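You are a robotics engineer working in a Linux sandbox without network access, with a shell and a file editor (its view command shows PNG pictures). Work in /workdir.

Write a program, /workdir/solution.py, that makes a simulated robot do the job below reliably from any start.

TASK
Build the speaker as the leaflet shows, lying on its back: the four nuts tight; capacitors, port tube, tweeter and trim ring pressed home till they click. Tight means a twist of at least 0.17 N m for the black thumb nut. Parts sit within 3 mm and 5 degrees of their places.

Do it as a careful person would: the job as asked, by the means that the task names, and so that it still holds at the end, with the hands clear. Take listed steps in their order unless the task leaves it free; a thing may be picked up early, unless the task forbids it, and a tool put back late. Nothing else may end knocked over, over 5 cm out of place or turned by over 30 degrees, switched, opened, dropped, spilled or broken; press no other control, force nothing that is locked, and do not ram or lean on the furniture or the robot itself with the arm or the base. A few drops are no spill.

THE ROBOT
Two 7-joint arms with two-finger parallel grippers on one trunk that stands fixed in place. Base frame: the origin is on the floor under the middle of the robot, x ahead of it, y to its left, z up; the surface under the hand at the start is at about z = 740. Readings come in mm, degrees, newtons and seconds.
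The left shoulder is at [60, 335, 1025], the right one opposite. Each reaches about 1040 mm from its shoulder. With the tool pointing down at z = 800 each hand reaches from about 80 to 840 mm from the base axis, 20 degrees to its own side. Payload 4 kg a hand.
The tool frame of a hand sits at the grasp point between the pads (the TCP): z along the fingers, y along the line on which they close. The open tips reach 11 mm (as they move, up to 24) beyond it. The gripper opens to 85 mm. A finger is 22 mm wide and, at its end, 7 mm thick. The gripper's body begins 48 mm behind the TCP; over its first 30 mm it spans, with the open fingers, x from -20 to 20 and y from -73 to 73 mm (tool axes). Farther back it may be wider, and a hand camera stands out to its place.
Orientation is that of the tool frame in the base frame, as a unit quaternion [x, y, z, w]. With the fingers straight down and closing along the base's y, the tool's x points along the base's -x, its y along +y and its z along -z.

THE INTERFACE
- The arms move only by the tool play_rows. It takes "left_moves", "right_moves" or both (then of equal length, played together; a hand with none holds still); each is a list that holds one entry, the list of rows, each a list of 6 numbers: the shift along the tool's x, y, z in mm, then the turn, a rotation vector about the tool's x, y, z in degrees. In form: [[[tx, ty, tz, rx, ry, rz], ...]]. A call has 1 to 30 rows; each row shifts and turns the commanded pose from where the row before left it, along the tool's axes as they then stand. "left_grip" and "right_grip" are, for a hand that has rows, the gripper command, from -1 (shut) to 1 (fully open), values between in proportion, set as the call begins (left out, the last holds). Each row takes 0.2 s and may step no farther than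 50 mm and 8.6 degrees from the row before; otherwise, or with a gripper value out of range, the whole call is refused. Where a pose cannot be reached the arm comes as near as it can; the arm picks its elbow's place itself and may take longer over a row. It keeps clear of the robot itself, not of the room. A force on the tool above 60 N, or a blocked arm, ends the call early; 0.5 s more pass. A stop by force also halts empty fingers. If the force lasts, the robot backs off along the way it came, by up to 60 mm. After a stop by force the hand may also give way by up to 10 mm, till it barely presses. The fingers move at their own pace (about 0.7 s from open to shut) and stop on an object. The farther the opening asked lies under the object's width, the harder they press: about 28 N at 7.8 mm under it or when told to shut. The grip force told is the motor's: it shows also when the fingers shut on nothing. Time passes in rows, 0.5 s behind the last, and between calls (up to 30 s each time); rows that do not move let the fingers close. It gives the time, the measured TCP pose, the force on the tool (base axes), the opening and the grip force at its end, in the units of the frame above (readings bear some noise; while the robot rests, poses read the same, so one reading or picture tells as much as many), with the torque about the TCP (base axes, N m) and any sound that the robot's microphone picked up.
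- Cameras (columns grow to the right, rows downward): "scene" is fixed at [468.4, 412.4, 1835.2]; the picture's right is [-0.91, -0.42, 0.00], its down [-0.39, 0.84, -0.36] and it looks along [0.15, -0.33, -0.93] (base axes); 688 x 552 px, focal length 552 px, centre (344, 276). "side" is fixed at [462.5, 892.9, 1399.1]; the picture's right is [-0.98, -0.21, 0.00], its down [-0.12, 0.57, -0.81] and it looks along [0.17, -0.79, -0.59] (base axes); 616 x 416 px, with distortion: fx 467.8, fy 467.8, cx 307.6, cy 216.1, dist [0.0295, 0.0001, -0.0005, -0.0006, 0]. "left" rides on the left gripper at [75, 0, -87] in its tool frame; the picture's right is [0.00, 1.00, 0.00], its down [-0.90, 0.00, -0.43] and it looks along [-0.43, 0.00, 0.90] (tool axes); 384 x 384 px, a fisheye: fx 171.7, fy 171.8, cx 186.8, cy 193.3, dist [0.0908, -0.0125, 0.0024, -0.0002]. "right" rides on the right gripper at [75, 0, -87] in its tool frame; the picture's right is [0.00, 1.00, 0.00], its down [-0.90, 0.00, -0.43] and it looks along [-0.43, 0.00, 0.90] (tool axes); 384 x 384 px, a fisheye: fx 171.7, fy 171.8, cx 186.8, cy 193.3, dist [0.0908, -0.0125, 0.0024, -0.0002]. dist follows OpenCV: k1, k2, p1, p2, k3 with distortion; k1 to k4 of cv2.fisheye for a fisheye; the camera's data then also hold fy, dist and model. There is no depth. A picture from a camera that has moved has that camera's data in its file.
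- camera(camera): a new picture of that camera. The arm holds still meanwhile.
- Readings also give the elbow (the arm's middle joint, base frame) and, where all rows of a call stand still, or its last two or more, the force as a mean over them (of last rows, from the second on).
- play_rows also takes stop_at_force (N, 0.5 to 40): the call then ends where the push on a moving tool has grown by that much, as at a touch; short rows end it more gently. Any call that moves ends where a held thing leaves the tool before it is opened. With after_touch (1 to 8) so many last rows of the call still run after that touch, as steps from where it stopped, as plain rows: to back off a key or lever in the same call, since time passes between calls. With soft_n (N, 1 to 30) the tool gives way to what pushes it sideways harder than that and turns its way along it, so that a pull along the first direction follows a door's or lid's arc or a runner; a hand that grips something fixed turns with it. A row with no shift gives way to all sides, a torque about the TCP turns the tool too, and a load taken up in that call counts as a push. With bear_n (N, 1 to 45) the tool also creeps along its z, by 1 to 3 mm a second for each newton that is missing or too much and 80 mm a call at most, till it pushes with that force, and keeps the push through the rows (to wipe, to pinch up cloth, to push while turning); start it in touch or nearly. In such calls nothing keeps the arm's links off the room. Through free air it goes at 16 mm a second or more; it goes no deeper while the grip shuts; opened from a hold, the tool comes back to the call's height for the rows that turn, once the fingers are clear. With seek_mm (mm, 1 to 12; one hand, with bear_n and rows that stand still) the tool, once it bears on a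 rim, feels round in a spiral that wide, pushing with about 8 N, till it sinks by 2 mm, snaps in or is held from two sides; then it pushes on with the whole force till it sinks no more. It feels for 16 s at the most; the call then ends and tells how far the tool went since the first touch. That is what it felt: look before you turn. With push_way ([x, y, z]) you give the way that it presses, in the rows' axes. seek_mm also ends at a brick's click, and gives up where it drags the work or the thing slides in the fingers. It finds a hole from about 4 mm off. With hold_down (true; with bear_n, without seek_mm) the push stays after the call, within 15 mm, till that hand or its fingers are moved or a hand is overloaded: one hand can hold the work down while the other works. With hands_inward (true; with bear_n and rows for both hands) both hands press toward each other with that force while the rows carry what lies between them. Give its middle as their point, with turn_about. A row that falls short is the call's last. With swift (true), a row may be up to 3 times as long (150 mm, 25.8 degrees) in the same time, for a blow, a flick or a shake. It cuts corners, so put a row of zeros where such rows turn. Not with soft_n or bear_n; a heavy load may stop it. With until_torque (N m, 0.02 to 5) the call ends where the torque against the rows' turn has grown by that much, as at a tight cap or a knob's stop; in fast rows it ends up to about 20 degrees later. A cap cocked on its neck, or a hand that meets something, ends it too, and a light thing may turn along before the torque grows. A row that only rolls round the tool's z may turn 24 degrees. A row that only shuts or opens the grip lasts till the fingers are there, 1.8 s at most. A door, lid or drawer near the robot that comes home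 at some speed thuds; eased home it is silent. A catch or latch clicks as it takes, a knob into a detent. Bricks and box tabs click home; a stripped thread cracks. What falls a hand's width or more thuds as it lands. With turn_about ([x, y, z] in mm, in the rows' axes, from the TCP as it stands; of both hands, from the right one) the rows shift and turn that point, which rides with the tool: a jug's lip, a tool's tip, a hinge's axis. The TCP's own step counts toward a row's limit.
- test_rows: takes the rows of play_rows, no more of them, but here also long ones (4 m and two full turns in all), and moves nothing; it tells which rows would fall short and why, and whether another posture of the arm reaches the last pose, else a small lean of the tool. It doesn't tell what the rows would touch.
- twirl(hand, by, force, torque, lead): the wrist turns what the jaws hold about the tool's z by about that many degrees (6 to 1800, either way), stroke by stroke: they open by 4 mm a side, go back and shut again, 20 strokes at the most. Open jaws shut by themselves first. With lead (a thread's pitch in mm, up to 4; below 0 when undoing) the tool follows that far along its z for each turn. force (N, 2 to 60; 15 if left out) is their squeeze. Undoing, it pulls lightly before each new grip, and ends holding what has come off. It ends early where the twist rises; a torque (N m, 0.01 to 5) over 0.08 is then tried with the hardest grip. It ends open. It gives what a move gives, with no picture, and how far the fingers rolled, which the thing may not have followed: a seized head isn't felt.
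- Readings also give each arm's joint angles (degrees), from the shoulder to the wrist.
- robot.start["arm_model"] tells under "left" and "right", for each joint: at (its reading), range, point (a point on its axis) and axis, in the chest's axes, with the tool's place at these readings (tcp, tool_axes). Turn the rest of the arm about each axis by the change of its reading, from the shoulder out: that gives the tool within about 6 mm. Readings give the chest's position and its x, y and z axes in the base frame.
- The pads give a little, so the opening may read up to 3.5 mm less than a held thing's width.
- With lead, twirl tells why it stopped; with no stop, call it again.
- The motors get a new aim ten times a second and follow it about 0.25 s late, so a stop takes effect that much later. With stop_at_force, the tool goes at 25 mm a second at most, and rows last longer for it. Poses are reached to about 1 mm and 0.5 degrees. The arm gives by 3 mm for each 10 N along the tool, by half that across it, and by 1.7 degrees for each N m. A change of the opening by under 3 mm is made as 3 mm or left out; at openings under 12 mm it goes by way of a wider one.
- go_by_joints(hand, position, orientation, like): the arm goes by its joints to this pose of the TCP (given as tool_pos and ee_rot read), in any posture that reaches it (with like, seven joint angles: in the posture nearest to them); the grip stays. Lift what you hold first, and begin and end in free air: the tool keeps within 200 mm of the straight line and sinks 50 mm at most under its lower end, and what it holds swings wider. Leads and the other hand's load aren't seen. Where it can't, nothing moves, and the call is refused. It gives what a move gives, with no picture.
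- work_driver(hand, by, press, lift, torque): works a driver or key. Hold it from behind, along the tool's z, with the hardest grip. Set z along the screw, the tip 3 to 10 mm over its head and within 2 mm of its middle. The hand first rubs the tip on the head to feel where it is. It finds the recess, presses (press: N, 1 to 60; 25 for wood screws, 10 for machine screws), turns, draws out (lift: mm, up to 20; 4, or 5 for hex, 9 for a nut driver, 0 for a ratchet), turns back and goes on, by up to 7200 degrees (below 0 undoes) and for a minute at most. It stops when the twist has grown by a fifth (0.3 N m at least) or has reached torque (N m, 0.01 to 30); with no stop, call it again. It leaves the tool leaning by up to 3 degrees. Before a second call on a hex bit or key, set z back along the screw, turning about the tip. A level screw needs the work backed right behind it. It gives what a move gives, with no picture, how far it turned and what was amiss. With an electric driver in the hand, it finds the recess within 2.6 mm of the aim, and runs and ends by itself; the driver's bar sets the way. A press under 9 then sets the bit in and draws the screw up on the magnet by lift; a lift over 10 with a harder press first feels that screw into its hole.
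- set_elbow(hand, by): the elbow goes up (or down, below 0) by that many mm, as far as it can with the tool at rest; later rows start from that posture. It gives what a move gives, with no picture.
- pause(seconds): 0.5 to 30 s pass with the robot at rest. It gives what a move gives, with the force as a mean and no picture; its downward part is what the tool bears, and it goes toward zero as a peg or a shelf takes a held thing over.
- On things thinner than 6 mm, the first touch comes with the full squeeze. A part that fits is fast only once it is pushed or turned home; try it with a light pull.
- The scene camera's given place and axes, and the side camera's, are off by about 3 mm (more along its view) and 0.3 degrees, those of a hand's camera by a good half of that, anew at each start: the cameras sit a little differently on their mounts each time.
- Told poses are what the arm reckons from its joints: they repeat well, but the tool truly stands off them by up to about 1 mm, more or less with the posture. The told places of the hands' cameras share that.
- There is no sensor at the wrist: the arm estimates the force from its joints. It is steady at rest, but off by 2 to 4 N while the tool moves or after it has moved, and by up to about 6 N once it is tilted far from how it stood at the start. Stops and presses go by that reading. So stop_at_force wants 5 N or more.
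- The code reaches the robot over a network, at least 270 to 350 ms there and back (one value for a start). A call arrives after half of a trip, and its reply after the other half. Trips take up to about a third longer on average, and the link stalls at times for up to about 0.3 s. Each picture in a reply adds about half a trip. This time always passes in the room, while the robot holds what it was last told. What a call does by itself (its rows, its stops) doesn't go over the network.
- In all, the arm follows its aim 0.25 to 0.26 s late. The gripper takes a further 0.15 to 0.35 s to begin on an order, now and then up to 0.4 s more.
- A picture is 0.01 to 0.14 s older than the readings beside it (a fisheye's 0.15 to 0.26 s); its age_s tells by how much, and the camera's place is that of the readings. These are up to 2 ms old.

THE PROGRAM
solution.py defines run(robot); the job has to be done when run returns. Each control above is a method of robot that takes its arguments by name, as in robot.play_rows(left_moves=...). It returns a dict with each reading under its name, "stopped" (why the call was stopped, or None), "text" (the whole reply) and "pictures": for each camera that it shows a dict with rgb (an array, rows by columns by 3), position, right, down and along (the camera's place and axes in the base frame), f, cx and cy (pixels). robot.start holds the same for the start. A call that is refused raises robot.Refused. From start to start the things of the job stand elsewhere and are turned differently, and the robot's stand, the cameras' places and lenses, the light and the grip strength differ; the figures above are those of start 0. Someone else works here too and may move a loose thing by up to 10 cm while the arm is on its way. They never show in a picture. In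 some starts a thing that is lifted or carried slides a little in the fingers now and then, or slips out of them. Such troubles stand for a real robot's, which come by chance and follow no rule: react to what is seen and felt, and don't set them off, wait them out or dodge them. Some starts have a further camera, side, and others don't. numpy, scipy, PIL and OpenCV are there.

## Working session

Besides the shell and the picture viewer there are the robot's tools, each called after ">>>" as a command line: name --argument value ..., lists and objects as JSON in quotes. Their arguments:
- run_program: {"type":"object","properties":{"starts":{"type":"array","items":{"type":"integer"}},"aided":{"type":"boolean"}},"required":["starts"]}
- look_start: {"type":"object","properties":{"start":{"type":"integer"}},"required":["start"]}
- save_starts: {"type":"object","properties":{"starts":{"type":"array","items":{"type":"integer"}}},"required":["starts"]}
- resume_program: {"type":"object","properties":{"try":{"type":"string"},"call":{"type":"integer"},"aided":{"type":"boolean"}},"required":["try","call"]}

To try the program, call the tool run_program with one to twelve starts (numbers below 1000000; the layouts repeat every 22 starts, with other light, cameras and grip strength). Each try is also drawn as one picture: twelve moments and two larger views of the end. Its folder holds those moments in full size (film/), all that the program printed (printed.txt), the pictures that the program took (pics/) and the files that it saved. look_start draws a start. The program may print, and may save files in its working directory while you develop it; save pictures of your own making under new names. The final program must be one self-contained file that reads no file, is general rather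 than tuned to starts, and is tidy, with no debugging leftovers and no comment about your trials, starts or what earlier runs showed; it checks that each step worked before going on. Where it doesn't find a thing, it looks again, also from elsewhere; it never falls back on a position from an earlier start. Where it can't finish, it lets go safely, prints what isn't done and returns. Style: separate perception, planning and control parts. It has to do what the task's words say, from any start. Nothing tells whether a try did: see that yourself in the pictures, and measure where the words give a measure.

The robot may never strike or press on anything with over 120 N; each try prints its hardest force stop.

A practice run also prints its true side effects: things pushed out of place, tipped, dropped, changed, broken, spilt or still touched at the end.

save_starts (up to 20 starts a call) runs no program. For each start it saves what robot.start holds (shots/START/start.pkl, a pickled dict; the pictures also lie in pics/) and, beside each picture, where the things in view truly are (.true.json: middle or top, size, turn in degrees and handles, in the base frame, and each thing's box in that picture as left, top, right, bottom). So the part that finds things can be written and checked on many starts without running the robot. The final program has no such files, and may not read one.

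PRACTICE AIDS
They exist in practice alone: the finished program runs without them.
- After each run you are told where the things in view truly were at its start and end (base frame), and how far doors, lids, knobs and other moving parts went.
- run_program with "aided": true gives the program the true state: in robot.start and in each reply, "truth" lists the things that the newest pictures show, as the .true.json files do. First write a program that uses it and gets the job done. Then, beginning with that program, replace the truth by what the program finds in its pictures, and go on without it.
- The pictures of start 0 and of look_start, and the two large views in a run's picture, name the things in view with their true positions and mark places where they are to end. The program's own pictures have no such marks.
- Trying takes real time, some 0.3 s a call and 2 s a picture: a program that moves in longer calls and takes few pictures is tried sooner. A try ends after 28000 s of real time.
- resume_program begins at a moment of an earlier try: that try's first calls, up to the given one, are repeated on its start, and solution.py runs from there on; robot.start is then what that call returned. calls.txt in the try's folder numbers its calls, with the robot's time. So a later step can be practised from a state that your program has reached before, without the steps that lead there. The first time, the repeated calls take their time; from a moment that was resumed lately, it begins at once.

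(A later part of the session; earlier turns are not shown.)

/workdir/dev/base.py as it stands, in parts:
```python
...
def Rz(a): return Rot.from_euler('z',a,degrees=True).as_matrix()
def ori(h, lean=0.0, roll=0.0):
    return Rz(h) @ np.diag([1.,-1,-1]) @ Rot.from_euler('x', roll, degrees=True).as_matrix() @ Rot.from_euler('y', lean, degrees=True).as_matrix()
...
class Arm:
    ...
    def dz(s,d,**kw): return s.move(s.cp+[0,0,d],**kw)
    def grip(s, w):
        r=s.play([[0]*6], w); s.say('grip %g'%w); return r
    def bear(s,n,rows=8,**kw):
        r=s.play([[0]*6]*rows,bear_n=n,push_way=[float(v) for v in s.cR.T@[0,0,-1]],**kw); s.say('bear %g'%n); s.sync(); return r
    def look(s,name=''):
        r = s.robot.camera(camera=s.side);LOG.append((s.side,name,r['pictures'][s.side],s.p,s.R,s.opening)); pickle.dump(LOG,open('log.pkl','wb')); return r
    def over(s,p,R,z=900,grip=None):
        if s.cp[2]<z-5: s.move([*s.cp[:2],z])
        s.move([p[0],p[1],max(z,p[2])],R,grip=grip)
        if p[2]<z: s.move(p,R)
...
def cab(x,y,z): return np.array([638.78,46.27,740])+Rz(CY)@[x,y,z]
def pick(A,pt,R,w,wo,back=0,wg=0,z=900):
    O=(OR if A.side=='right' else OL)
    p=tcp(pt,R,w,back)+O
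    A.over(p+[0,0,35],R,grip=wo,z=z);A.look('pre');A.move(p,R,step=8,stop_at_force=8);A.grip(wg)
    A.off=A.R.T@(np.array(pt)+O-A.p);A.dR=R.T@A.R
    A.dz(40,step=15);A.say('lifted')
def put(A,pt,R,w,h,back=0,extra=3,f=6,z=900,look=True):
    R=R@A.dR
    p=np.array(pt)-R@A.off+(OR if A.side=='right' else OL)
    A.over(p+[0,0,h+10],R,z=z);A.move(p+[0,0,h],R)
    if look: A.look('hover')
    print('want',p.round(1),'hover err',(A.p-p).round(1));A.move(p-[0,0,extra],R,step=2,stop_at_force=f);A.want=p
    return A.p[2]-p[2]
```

View /workdir/pics/a.png

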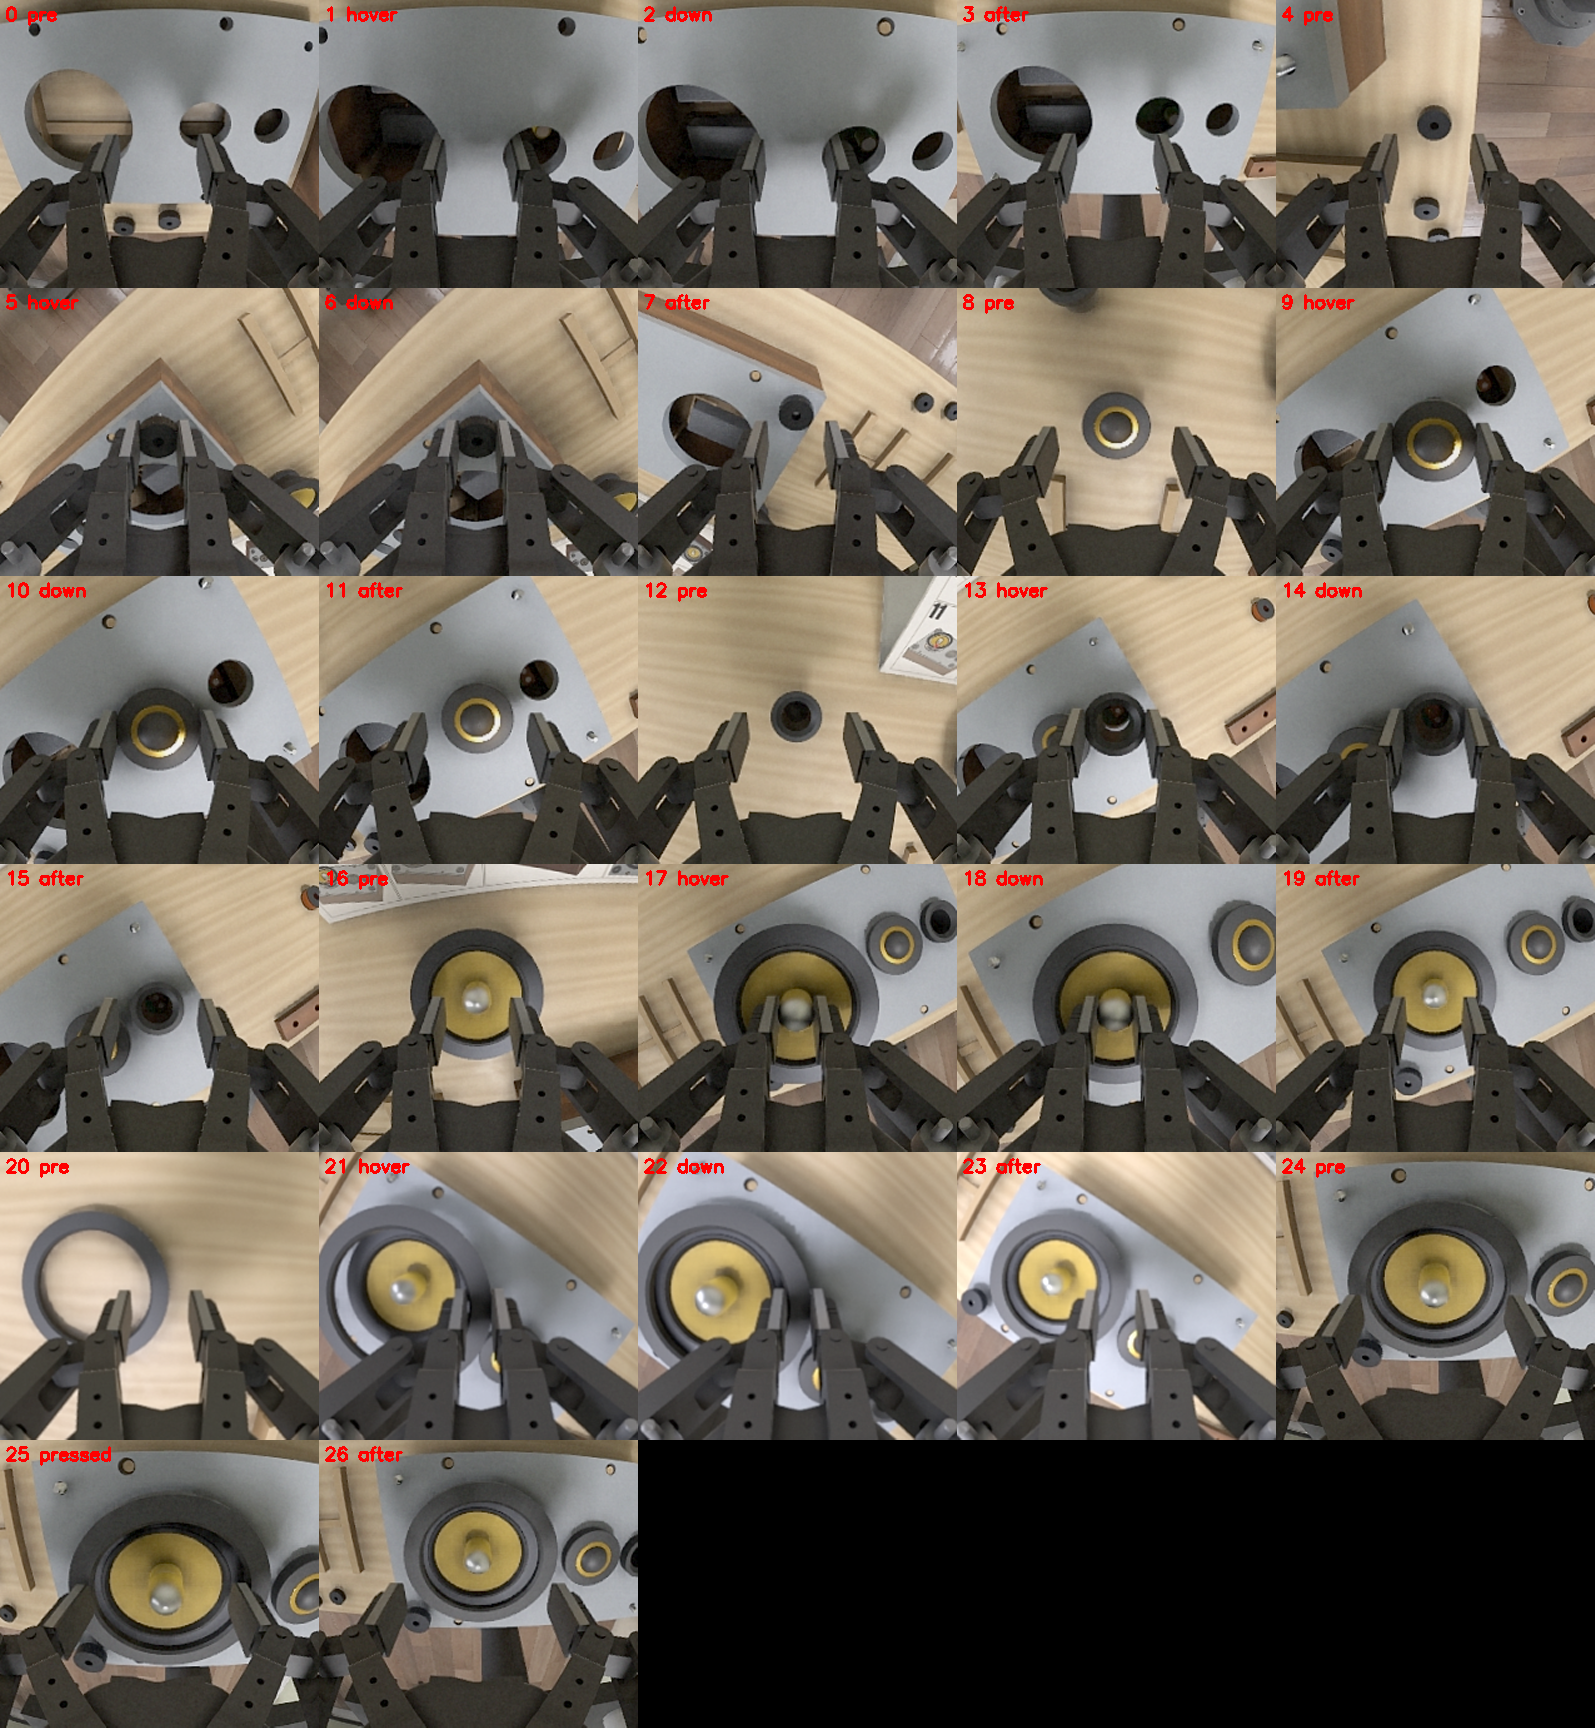

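```bash
cd /workdir; ls; ls dev runs; cat dev/util.py; cat dev/base.py
```

```text
dev
pics
runs
shots
solution.py
start0
dev:
P.pkl
ba.py
base.py
m1.py
m2.py
m3.py
sheet.py
util.py

runs:
002_start1
004_start0
005_start0
006_start0
007_start0
008_start0
009_start0
import numpy as np, cv2, pickle, json
def load(n):
    return pickle.load(open('/workdir/shots/%d/start.pkl'%n,'rb'))
def truth(n):
    out=[]
    import glob
    for f in glob.glob('/workdir/shots/%d/pics/*.true.json'%n):
        for t in json.load(open(f))['things']:
            if not any(o['name']==t['name'] and o.get('centre')==t.get('centre') for o in out): out.append(t)
    return out
def project(pic,P):
    P=np.asarray(P,float)
    d=P-np.asarray(pic['position'])
    x=d@np.asarray(pic['right']);y=d@np.asarray(pic['down']);z=d@np.asarray(pic['along'])
    fx=pic['f'];fy=pic.get('fy',fx)
    m=pic.get('model')
    if m=='fisheye':
        r=np.hypot(x,y)+1e-12;th=np.arctan2(r,z);k=pic['dist'];t2=th*th
        td=th*(1+t2*(k[0]+t2*(k[1]+t2*(k[2]+t2*k[3]))))
        a=x/r*td;b=y/r*td
    else:
        a=x/z;b=y/z
        if m=='radial':
            k1,k2,p1,p2,k3=pic['dist'];r2=a*a+b*b;g=1+r2*(k1+r2*(k2+r2*k3))
            a,b=a*g+2*p1*a*b+p2*(r2+2*a*a),b*g+p1*(r2+2*b*b)+2*p2*a*b
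    return np.stack([fx*a+pic['cx'],fy*b+pic['cy']],-1)
def ortho(pic,x0,x1,y0,y1,z,res,interp=cv2.INTER_CUBIC):
    # up = +x, left = +y
    xs=np.arange(x1,x0,-res);ys=np.arange(y1,y0,-res)
    X,Y=np.meshgrid(xs,ys,indexing='ij')
    uv=project(pic,np.stack([X,Y,np.full_like(X,z,dtype=float)],-1)).astype(np.float32)
    return cv2.remap(np.ascontiguousarray(pic['rgb']),uv[...,0],uv[...,1],interp)
def save(name,rgb): cv2.imwrite('/workdir/pics/'+name,np.ascontiguousarray(rgb[...,::-1]) if rgb.ndim==3 else rgb)
def loadpic(path):
    p=json.load(open(path.replace('.png','.json')));p['rgb']=cv2.imread(path)[...,::-1].copy();return p
def grid(ims,cols):
    ims=list(ims)
    while len(ims)%cols: ims.append(np.zeros_like(ims[0]))
    return np.vstack([np.hstack(ims[i:i+cols]) for i in range(0,len(ims),cols)])
def vcam(pic,P,half,size=500,up=(0,0,1)):
    c=np.asarray(pic['position'],float);a=np.asarray(P,float)-c;d=np.linalg.norm(a);a/=d
    r=np.cross(a,up);r/=np.linalg.norm(r);dn=np.cross(a,r)
    f=size/2/half*d
    u,v=np.meshgrid(np.arange(size)-size/2,np.arange(size)-size/2)
    W=c+a*f+u[...,None]*r+v[...,None]*dn
    uv=project(pic,W).astype(np.float32)
    return dict(position=c,right=r,down=dn,along=a,f=f,cx=size/2,cy=size/2,rgb=cv2.remap(np.ascontiguousarray(pic['rgb']),uv[...,0],uv[...,1],cv2.INTER_CUBIC))
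def gam(im,g=.6): return (255*(im/255.)**g).astype(np.uint8)
import numpy as np, cv2, pickle
from scipy.spatial.transform import Rotation as Rot
def Rz(a): return Rot.from_euler('z',a,degrees=True).as_matrix()
def ori(h, lean=0.0, roll=0.0):
    return Rz(h) @ np.diag([1.,-1,-1]) @ Rot.from_euler('x', roll, degrees=True).as_matrix() @ Rot.from_euler('y', lean, degrees=True).as_matrix()
def tip(w): return 11+np.sqrt(57.15**2-(w/2-5.7)**2)-43.9
def wrap(a): return (a+180)%360-180
LOG=[]
STD=('clock','left_','right_','chest','left joints','right joints')
class Arm:
    def __init__(s, robot, side):
        s.robot, s.side = robot, side; s.sh=np.array([60,335 if side=='left' else -335,1025.])
        s.take(robot.start if side+'_tool_pos' in robot.start else robot.pause(seconds=.5)); s.sync()
    def sync(s): s.cp, s.cR = s.p.copy(), s.R.copy()
    def take(s, r):
        s.last = r
        s.p = np.array(r[s.side+'_tool_pos']); s.R = Rot.from_quat(r[s.side+'_ee_rot']).as_matrix()
        s.F = np.array(r[s.side+'_force']); s.opening = r[s.side+'_opening']
        ex={k:(v.replace("the force on the tool changed by as much as was asked; the commanded pose now lies on the row's line, as far along as the tool got",'FORCE') if isinstance(v,str) else v) for k,v in r.items() if not k.startswith(STD+('stopped in',)) and k not in('text','pictures','truth','arm_model') and v is not None}
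        if ex: print('   >>',ex)
        return r
    def split(s,p,R):
        h=np.degrees(np.arctan2(R[0,1],-R[1,1])); w=p-310*R[:,2]-s.sh; az=np.degrees(np.arctan2(w[1],w[0]))
        return az+wrap(h-az), Rot.from_matrix(ori(h).T@R).as_rotvec()
    def rows(s, p, R, step):
        p=np.array(p,float);h0,v0=s.split(s.cp,s.cR);h1,v1=s.split(p,R)
        n = int(max(1, np.ceil(np.linalg.norm(p-s.cp)/step), np.ceil((abs(h1-h0)+np.degrees(np.linalg.norm(v1-v0)))/8.3)))
        out=[]; Rc=s.cR
        for i in range(1,n+1):
            Rn=ori(h0+(h1-h0)*i/n)@Rot.from_rotvec(v0+(v1-v0)*i/n).as_matrix()
            out.append([*map(float,Rc.T@(p-s.cp)/n), *map(float,Rot.from_matrix(Rc.T@Rn).as_rotvec(degrees=True))]); Rc=Rn
        s.cp, s.cR = p, R
        return out
    def play(s, rows, grip=None, **kw):
        for i in range(0,len(rows),30):
            a = {s.side+'_moves':[rows[i:i+30]]}
            if grip is not None: a[s.side+'_grip']=grip/42.5-1
            r = s.take(s.robot.play_rows(**a, **kw))
            if r['stopped']: break
        return r
    def say(s,t):
        r=s.last
        print(s.side[0],t,'at',s.p,'err',np.round(s.p-s.cp,1),np.round(Rot.from_matrix(s.R@s.cR.T).as_rotvec(degrees=True),1),'F',s.F,'w',s.opening,r[s.side+'_grasp_force'],'t',r['clock'])
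    def move(s, p, R=None, step=45, grip=None, say=None, **kw):
        R = s.cR if R is None else R
        r = s.play(s.rows(p,R,step)+([[0]*6]*2 if step>10 else []), grip, **kw)
        if np.linalg.norm(s.p-s.cp)>8 and not r['stopped']: print([l for l in r['text'].split('\n') if not l.startswith(STD)],r[s.side+'_joint angles'])
        if say or kw or np.linalg.norm(s.p-s.cp)>2: s.say(say or 'move')
        if r['stopped'] or (np.linalg.norm(s.p-s.cp)>4 and not kw): s.sync()
        elif not kw and not say and np.linalg.norm(s.F)<5: s.cp=s.cp+.4*(s.p-s.cp);s.cR=s.cR@Rot.from_rotvec(.4*Rot.from_matrix(s.cR.T@s.R).as_rotvec()).as_matrix()
        return r
    def dz(s,d,**kw): return s.move(s.cp+[0,0,d],**kw)
    def grip(s, w):
        r=s.play([[0]*6], w); s.say('grip %g'%w); return r
    def bear(s,n,rows=8,**kw):
        r=s.play([[0]*6]*rows,bear_n=n,push_way=[float(v) for v in s.cR.T@[0,0,-1]],**kw); s.say('bear %g'%n); s.sync(); return r
    def look(s,name=''):
        r = s.robot.camera(camera=s.side);LOG.append((s.side,name,r['pictures'][s.side],s.p,s.R,s.opening)); pickle.dump(LOG,open('log.pkl','wb')); return r
    def over(s,p,R,z=900,grip=None):
        if s.cp[2]<z-5: s.move([*s.cp[:2],z])
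        s.move([p[0],p[1],max(z,p[2])],R,grip=grip)
        if p[2]<z: s.move(p,R)
def tcp(pt,R,w,back=0): return np.array(pt,float)-R[:,2]*(tip(w)-back)
OR=np.array([.57,-.77,-.6]);OL=np.array([0,0,-.6]);CY=-89.14
def cab(x,y,z): return np.array([638.78,46.27,740])+Rz(CY)@[x,y,z]
def pick(A,pt,R,w,wo,back=0,wg=0,z=900):
    O=(OR if A.side=='right' else OL)
    p=tcp(pt,R,w,back)+O
    A.over(p+[0,0,35],R,grip=wo,z=z);A.look('pre');A.move(p,R,step=8,stop_at_force=8);A.grip(wg)
    A.off=A.R.T@(np.array(pt)+O-A.p);A.dR=R.T@A.R
    A.dz(40,step=15);A.say('lifted')
def put(A,pt,R,w,h,back=0,extra=3,f=6,z=900,look=True):
    R=R@A.dR
    p=np.array(pt)-R@A.off+(OR if A.side=='right' else OL)
    A.over(p+[0,0,h+10],R,z=z);A.move(p+[0,0,h],R)
    if look: A.look('hover')
    print('want',p.round(1),'hover err',(A.p-p).round(1));A.move(p-[0,0,extra],R,step=2,stop_at_force=f);A.want=p
    return A.p[2]-p[2]
```

```bash
cd /workdir; cat solution.py | tail -120; cat dev/ba.py; cat dev/sheet.py
```

```text
import numpy as np, cv2, pickle
from scipy.spatial.transform import Rotation as Rot
def Rz(a): return Rot.from_euler('z',a,degrees=True).as_matrix()
def ori(h, lean=0.0, roll=0.0):
    return Rz(h) @ np.diag([1.,-1,-1]) @ Rot.from_euler('x', roll, degrees=True).as_matrix() @ Rot.from_euler('y', lean, degrees=True).as_matrix()
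def tip(w): return 11+np.sqrt(57.15**2-(w/2-5.7)**2)-43.9
def wrap(a): return (a+180)%360-180
LOG=[]
STD=('clock','left_','right_','chest','left joints','right joints')
class Arm:
    def __init__(s, robot, side):
        s.robot, s.side = robot, side; s.sh=np.array([60,335 if side=='left' else -335,1025.])
        s.take(robot.start if side+'_tool_pos' in robot.start else robot.pause(seconds=.5)); s.sync()
    def sync(s): s.cp, s.cR = s.p.copy(), s.R.copy()
    def take(s, r):
        s.last = r
        s.p = np.array(r[s.side+'_tool_pos']); s.R = Rot.from_quat(r[s.side+'_ee_rot']).as_matrix()
        s.F = np.array(r[s.side+'_force']); s.opening = r[s.side+'_opening']
        ex={k:(v.replace("the force on the tool changed by as much as was asked; the commanded pose now lies on the row's line, as far along as the tool got",'FORCE') if isinstance(v,str) else v) for k,v in r.items() if not k.startswith(STD+('stopped in',)) and k not in('text','pictures','truth','arm_model') and v is not None}
        if ex: print('   >>',ex)
        return r
    def split(s,p,R):
        h=np.degrees(np.arctan2(R[0,1],-R[1,1])); w=p-310*R[:,2]-s.sh; az=np.degrees(np.arctan2(w[1],w[0]))
        return az+wrap(h-az), Rot.from_matrix(ori(h).T@R).as_rotvec()
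    def rows(s, p, R, step):
        p=np.array(p,float);h0,v0=s.split(s.cp,s.cR);h1,v1=s.split(p,R)
        n = int(max(1, np.ceil(np.linalg.norm(p-s.cp)/step), np.ceil((abs(h1-h0)+np.degrees(np.linalg.norm(v1-v0)))/8.3)))
        out=[]; Rc=s.cR
        for i in range(1,n+1):
            Rn=ori(h0+(h1-h0)*i/n)@Rot.from_rotvec(v0+(v1-v0)*i/n).as_matrix()
            out.append([*map(float,Rc.T@(p-s.cp)/n), *map(float,Rot.from_matrix(Rc.T@Rn).as_rotvec(degrees=True))]); Rc=Rn
        s.cp, s.cR = p, R
        return out
    def play(s, rows, grip=None, **kw):
        for i in range(0,len(rows),30):
            a = {s.side+'_moves':[rows[i:i+30]]}
            if grip is not None: a[s.side+'_grip']=grip/42.5-1
            r = s.take(s.robot.play_rows(**a, **kw))
            if r['stopped']: break
        return r
    def say(s,t):
        r=s.last
        print(s.side[0],t,'at',s.p,'err',np.round(s.p-s.cp,1),np.round(Rot.from_matrix(s.R@s.cR.T).as_rotvec(degrees=True),1),'F',s.F,'w',s.opening,r[s.side+'_grasp_force'],'t',r['clock'])
    def move(s, p, R=None, step=45, grip=None, say=None, **kw):
        R = s.cR if R is None else R
        r = s.play(s.rows(p,R,step)+([[0]*6]*2 if step>10 else []), grip, **kw)
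        if np.linalg.norm(s.p-s.cp)>8 and not r['stopped']: print([l for l in r['text'].split('\n') if not l.startswith(STD)],r[s.side+'_joint angles'])
        if say or kw or np.linalg.norm(s.p-s.cp)>2: s.say(say or 'move')
        if r['stopped'] or (np.linalg.norm(s.p-s.cp)>4 and not kw): s.sync()
        elif not kw and not say and np.linalg.norm(s.F)<5: s.cp=s.cp+.4*(s.p-s.cp);s.cR=s.cR@Rot.from_rotvec(.4*Rot.from_matrix(s.cR.T@s.R).as_rotvec()).as_matrix()
        return r
    def dz(s,d,**kw): return s.move(s.cp+[0,0,d],**kw)
    def grip(s, w):
        r=s.play([[0]*6], w); s.say('grip %g'%w); return r
    def bear(s,n,rows=8,**kw):
        r=s.play([[0]*6]*rows,bear_n=n,push_way=[float(v) for v in s.cR.T@[0,0,-1]],**kw); s.say('bear %g'%n); s.sync(); return r
    def look(s,name=''):
        r = s.robot.camera(camera=s.side);LOG.append((s.side,name,r['pictures'][s.side],s.p,s.R,s.opening)); pickle.dump(LOG,open('log.pkl','wb')); return r
    def over(s,p,R,z=900,grip=None):
        if s.cp[2]<z-5: s.move([*s.cp[:2],z])
        s.move([p[0],p[1],max(z,p[2])],R,grip=grip)
        if p[2]<z: s.move(p,R)
def tcp(pt,R,w,back=0): return np.array(pt,float)-R[:,2]*(tip(w)-back)
OR=np.array([.57,-.77,-.6]);OL=np.array([0,0,-.6]);CY=-89.14
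def cab(x,y,z): return np.array([638.78,46.27,740])+Rz(CY)@[x,y,z]
def pick(A,pt,R,w,wo,back=0,wg=0,z=900):
    O=(OR if A.side=='right' else OL)
    p=tcp(pt,R,w,back)+O
    A.over(p+[0,0,35],R,grip=wo,z=z);A.look('pre');A.move(p,R,step=8,stop_at_force=8);A.grip(wg)
    A.off=A.R.T@(np.array(pt)+O-A.p);A.dR=R.T@A.R
    A.dz(40,step=15);A.say('lifted')
def put(A,pt,R,w,h,back=0,extra=3,f=6,z=900,look=True):
    R=R@A.dR
    p=np.array(pt)-R@A.off+(OR if A.side=='right' else OL)
    A.over(p+[0,0,h+10],R,z=z);A.move(p+[0,0,h],R)
    if look: A.look('hover')
    print('want',p.round(1),'hover err',(A.p-p).round(1));A.move(p-[0,0,extra],R,step=2,stop_at_force=f);A.want=p
    return A.p[2]-p[2]
import time
def run(robot):
    L=Arm(robot,'left');R=Arm(robot,'right')
    print('BAFFLE',time.time())
    pick(L,np.array([658.2,335.7,740])+Rz(-90.1)@[6.75,0,15.5],ori(0),39,50)
    if put(L,cab(6.75,0,76.5),ori(CY+90),39,24,z=890)>2: L.bear(12,seek_mm=4,rows=2)
    L.look('down');L.grip(48);L.dz(50);L.look('after')
    for c,h in (((523,221),(-113,-63)),):
        print('NUT',time.time())
        pick(L,[*c,744],ori(-90),23,45)
        put(L,cab(*h,95+4),ori(140),23,6,extra=8)
        L.look('down')
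        for k in range(7):
            r=L.play([[0,0,0,0,0,24]]*13,grip=19,until_torque=.2);L.say('turn %s %s'%(r['left_torque'],r['left_joint angles']))
            if r['stopped']: break
            r=L.play([[0]*6]*3+[[0,0,0,0,0,-24]]*13+[[0,0,.87,0,0,0]],grip=31);L.say('back')
            L.grip(19)
        r=L.take(robot.twirl(hand='left',by=360,force=15,torque=.25,lead=1.0));L.sync();L.say('twirl')
        L.dz(30);L.look('after')
    print('TW',time.time())
    pick(L,[781,387,740+25],ori(5,15),52,70)
    if put(L,cab(42,0,87+3),ori(-30,15),52,26,z=900)>8: print('high');L.bear(8,seek_mm=4,rows=2)
    L.look('down');L.dz(-15,step=2,stop_at_force=30);L.grip(62);L.dz(40,say='up');L.look('after')
    print('PORT',time.time())
    pick(L,[879.4,425.7,740+51],ori(5,25),39,60)
    if put(L,cab(96,0,87+6),ori(-30,25),39,50,z=920)>8: print('high');L.bear(8,seek_mm=4,rows=2)
    L.look('down');L.dz(-15,step=2,stop_at_force=30);L.grip(50);L.dz(40,say='up');L.look('after')
    print('WOOFER',time.time())
    pick(L,[829.9,198.4,740+46],ori(-10,18),21,40,z=920)
    if put(L,cab(-55,0,87+1),ori(-25,18),21,55,z=920)>3: L.bear(10,seek_mm=4,rows=2)
    L.look('down');L.grip(35);L.dz(50);L.look('after')
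    L.over([430,420,1000],ori(-90))
    print('RING',time.time())
    pick(R,[817.9,-226-52,740+5],ori(0,18),14,35)
    put(R,cab(-55,0,87+5)+Rz(35)@[0,-52,0],ori(35,18),14,28)
    R.look('down');R.grip(22);R.dz(50);R.look('after')
    R.over([430,-420,1000],ori(90))
    L.over(cab(-55,0,87+40),ori(0),grip=85);L.look('pre');L.dz(-25,step=2,stop_at_force=6);L.dz(-18,step=2,stop_at_force=30);L.look('pressed');L.dz(60,say='up');L.look('after')
    print(time.time())
from util import *
from scipy.spatial.transform import Rotation as Rot
from scipy.optimize import least_squares
def circ(x,y,z,r,n=None):
    n=n or int(max(12,min(60,r*3)));a=np.arange(n)*2*np.pi/n
    return np.stack([x+r*np.cos(a),y+r*np.sin(a),z+0*a,-np.sin(a),np.cos(a),0*a],1)
def line(a,b,n=10):
    a=np.array(a,float);b=np.array(b,float);t=(np.arange(n)+.5)/n
    return np.hstack([a+t[:,None]*(b-a),np.tile((b-a)/np.linalg.norm(b-a),(n,1))])
def rect(x,y,z,hx,hy,n=14):
    c=[(x-hx,y-hy,z),(x+hx,y-hy,z),(x+hx,y+hy,z),(x-hx,y+hy,z)]
    return np.vstack([line(c[i],c[(i+1)%4],n) for i in range(4)])
def place(E,x,y,z,yaw):
    R=Rot.from_euler('z',yaw,degrees=True).as_matrix()
    return np.hstack([E[:,:3]@R.T+[x,y,z],E[:,3:]@R.T])
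def corr(pic,m,off=(0,0,0)):
    A=np.array([pic['right'],pic['down'],pic['along']]).T
    q=dict(pic);q['position']=np.array(pic['position'])+A@m[:3]+off
    B=A@Rot.from_rotvec(np.radians(m[3:6])).as_matrix();q['right'],q['down'],q['along']=B.T
    return q
def search(pic,E,rng):
    uv=project(pic,E[:,:3]);t=project(pic,E[:,:3]+.1*E[:,3:])-uv;t/=np.linalg.norm(t,axis=1)[:,None]+1e-12
    n=np.stack([t[:,1],-t[:,0]],1);s=np.arange(-rng-1,rng+1.01,.25)
    G=(uv[:,None]+s[None,:,None]*n[:,None]).astype(np.float32)
    im=pic['rgb'].astype(np.float32)
    pr=cv2.remap(im,G[...,0],G[...,1],cv2.INTER_CUBIC)
    pr=cv2.GaussianBlur(pr,(0,1),2.5) if 0 else cv2.sepFilter2D(pr,-1,cv2.getGaussianKernel(13,2.2),np.ones(1))
    g=np.linalg.norm(pr[:,2:]-pr[:,:-2],axis=2);s=s[1:-1]
    pk=(g[:,1:-1]>=g[:,2:])&(g[:,1:-1]>=g[:,:-2])
    sc=pk*g[:,1:-1]*np.exp(-.5*(s[1:-1]/rng)**2);k=sc.argmax(1)+1;i=np.arange(len(k))
    a,b,c=g[i,k-1],g[i,k],g[i,k+1];d=s[k]+.25*.5*(a-c)/(a-2*b+c-1e-9)
    ok=(sc.max(1)>4)
    if pic.get('model')=='fisheye':
        ok&=(np.hypot(uv[:,0]-187,uv[:,1]-193)<195)&(uv.min(1)>4)&(uv.max(1)<379)&((uv[:,1]<208)|((uv[:,1]<280)&(abs(uv[:,0]-187)<48))|((uv[:,1]<245)&(abs(uv[:,0]-187)>112)))
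    return uv+d[:,None]*n,n,ok
def fit(model,P,free,views,cam,rngs=(5,3,2,1.5,1.5),prior={},quiet=False):
    # model(P,i)->edges ; cam(P,i)->pic
    P=dict(P)
    for rng in rngs:
        obs=[search(cam(P,i),model(P,i),rng) for i in views]
        def res(x):
            Q=dict(P);Q.update(zip(free,x))
            r=[(((project(cam(Q,i),model(Q,i)[:,:3])-u)*n).sum(1))[ok] for i,(u,n,ok) in zip(views,obs)]
            return np.concatenate(r+[[ .3*(Q[k]-m)/s for k,(m,s) in prior.items()]])
        x=np.array([P[k] for k in free],float)
        r0=res(x);J=np.stack([(res(x+.01*np.eye(len(x))[j])-r0)/.01 for j in range(len(x))],1)
        dx=np.zeros(len(x))
        for it in range(20):
            r=r0+J@dx;w=1/(1+(r/(rng*.2))**2)
            if it==0 and rng>2.5: w[:]=1
            if prior: w[-len(prior):]=1
            dx=-np.linalg.solve(J.T@(J*w[:,None])+1e-4*np.eye(len(x)),J.T@(w*r0))
        P.update(zip(free,x+dx))
    if not quiet: print('n',len(r),'med res',np.median(abs(r)).round(3),{k:round(float(P[k]),2) for k in free})
    return P
def overlay(pic,E,P,half,size=500,up=(0,0,1),g=.7):
    v=vcam(pic,P,half,size,up);im=gam(v['rgb'],g)
    for u in project(v,E[:,:3]):
        if abs(u).max()<5000: cv2.circle(im,(int(u[0]*16),int(u[1]*16)),16,(255,0,0),-1,cv2.LINE_AA,4)
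    return im
LOG=pickle.load(open('/workdir/runs/005_start0/log.pkl','rb'))
import glob
for f in sorted(glob.glob('/workdir/runs/004_start0/pics/*.png'))[4:-1]:
    LOG.append((f.split('_')[-1][:-4],None,loadpic(f)))
def ticks(im,x1,y1,res,cx,cy,step=10):
    im=im.copy()
    for k in range(-20,21):
        r=int(round((x1-cx-k*step)/res));c=int(round((y1-cy-k*step)/res))
        cv2.line(im,(0,r),(8,r),(255,0,0));cv2.putText(im,str(k*step),(10,r+3),0,.3,(255,0,0))
        cv2.line(im,(c,0),(c,8),(255,0,0));cv2.putText(im,str(-k*step),(c-8,18+8*(k%2)),0,.3,(255,0,0))
    return im
from util import *
import sys
L=pickle.load(open(sys.argv[1]+'/log.pkl','rb'))
idx=eval(sys.argv[2]) if len(sys.argv)>2 else range(len(L))
ims=[]
for i in idx:
    im=gam(L[i][2]['rgb'][100:330,60:315],.7);im=cv2.resize(im,None,fx=1.25,fy=1.25,interpolation=cv2.INTER_CUBIC);cv2.putText(im,'%d %s'%(i,L[i][1]),(5,20),0,.6,(255,0,0),2);ims.append(im)
save('a.png',grid(ims,5))
```

View /workdir/start0/pics/000_scene.png

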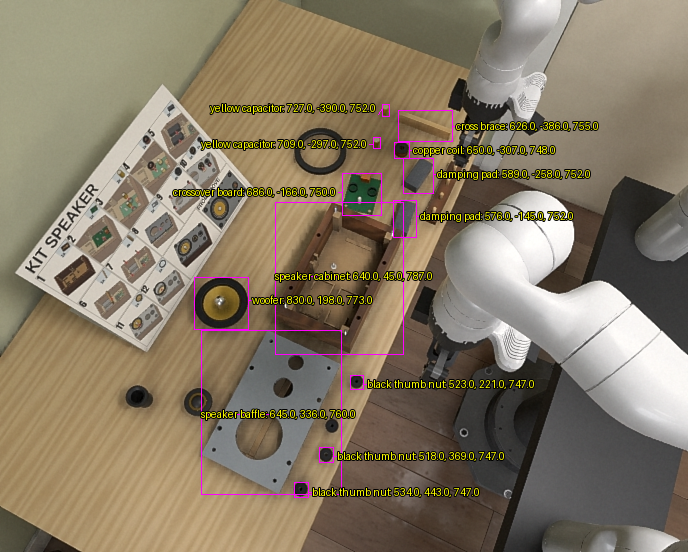

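```bash
cd /workdir; ls runs/009_start0 runs/009_start0/film shots/3 shots/3/pics; tail -30 runs/009_start0/calls.txt | cut -c1-200; ls pics
```

```text
runs/009_start0:
calls.txt
film
film.png
log.pkl
pics
printed.txt
solution.py

runs/009_start0/film:
00_311s.png
01_329s.png
02_347s.png
03_387s.png
04_409s.png
05_436s.png
06_470s.png
07_495s.png
08_522s.png
09_580s.png
10_612s.png
11_631s.png

shots/3:
pics
start.pkl

shots/3/pics:
000_left.json
000_left.png
000_left.true.json
000_right.json
000_right.png
000_right.true.json
000_scene.json
000_scene.png
000_scene.true.json
000_side.json
000_side.png
000_side.true.json
274 577.5 s camera
275 579.9 s play_rows
276 581.5 s play_rows
277 581.9 s camera
278 585.4 s play_rows
279 589.4 s play_rows
280 591.2 s play_rows
281 591.5 s camera
282 594.0 s play_rows
283 595.6 s play_rows
284 597.4 s play_rows
285 599.2 s play_rows
286 602.3 s play_rows
287 603.7 s play_rows
288 605.1 s play_rows
289 605.4 s camera
290 609.8 s play_rows
291 610.1 s camera
292 612.0 s play_rows
293 613.6 s play_rows
294 613.9 s camera
295 617.7 s play_rows
296 621.1 s play_rows
297 622.5 s play_rows
298 622.9 s camera
299 626.0 s play_rows
300 628.6 s play_rows
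301 629.0 s camera
302 630.8 s play_rows
303 631.1 s camera
a.png
b.png
```

```bash
cd /workdir; cp dev/base.py solution.py; cat >> solution.py <<'E'
import time
def run(robot):
    L=Arm(robot,'left');R=Arm(robot,'right')
    print('BAFFLE',time.time())
    pick(L,np.array([658.2,335.7,740])+Rz(-90.1)@[6.75,0,15.5],ori(0),39,50)
    if put(L,cab(6.75,0,76.5),ori(CY+90),39,24,z=890)>2: L.bear(12,seek_mm=4,rows=2)
    L.grip(48);L.dz(50)
    print('TW',time.time())
    pick(L,[781,387,740+27],ori(5,8),52,70)
    if put(L,cab(42,0,87+5),ori(-30,8),52,26,z=900)>8: print('high');L.bear(8,seek_mm=4,rows=2)
    L.look('down');L.bear(30,rows=10);L.grip(62);L.dz(40,say='up');L.look('after')
    print('WOOFER',time.time())
    pick(L,[829.9,198.4,740+46],ori(-10,18),21,40,z=920)
    if put(L,cab(-55,0,87+1),ori(-25,18),21,55,z=920)>3: L.bear(10,seek_mm=4,rows=2)
    L.look('down');L.grip(35);L.dz(50);L.look('after')
    L.over([430,420,1000],ori(-90))
    print('RING',time.time())
    global OR
    OR=np.array([-.57,.77,-.6])
    pick(R,[817.9,-226-52,740+5],ori(0,18),14,35)
    put(R,cab(-55,0,87+5)+Rz(35)@[0,-52,0],ori(35,18),14,28)
    R.look('down');r=R.bear(30,rows=10);R.look('pressed');R.grip(22);R.dz(50);R.look('after')
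    R.grip(0)
    for a in (90,-90,0,180):
        c=cab(-55,0,99)+Rz(35+a)@[53,0,0]
        R.over(c+[0,0,24.1+10],ori(35),z=880);R.dz(-14,step=2,stop_at_force=6);R.bear(32,rows=10);R.look('pressed');R.dz(30)
    R.look('after')
    print(time.time())
E
```

```text
(no output)
```

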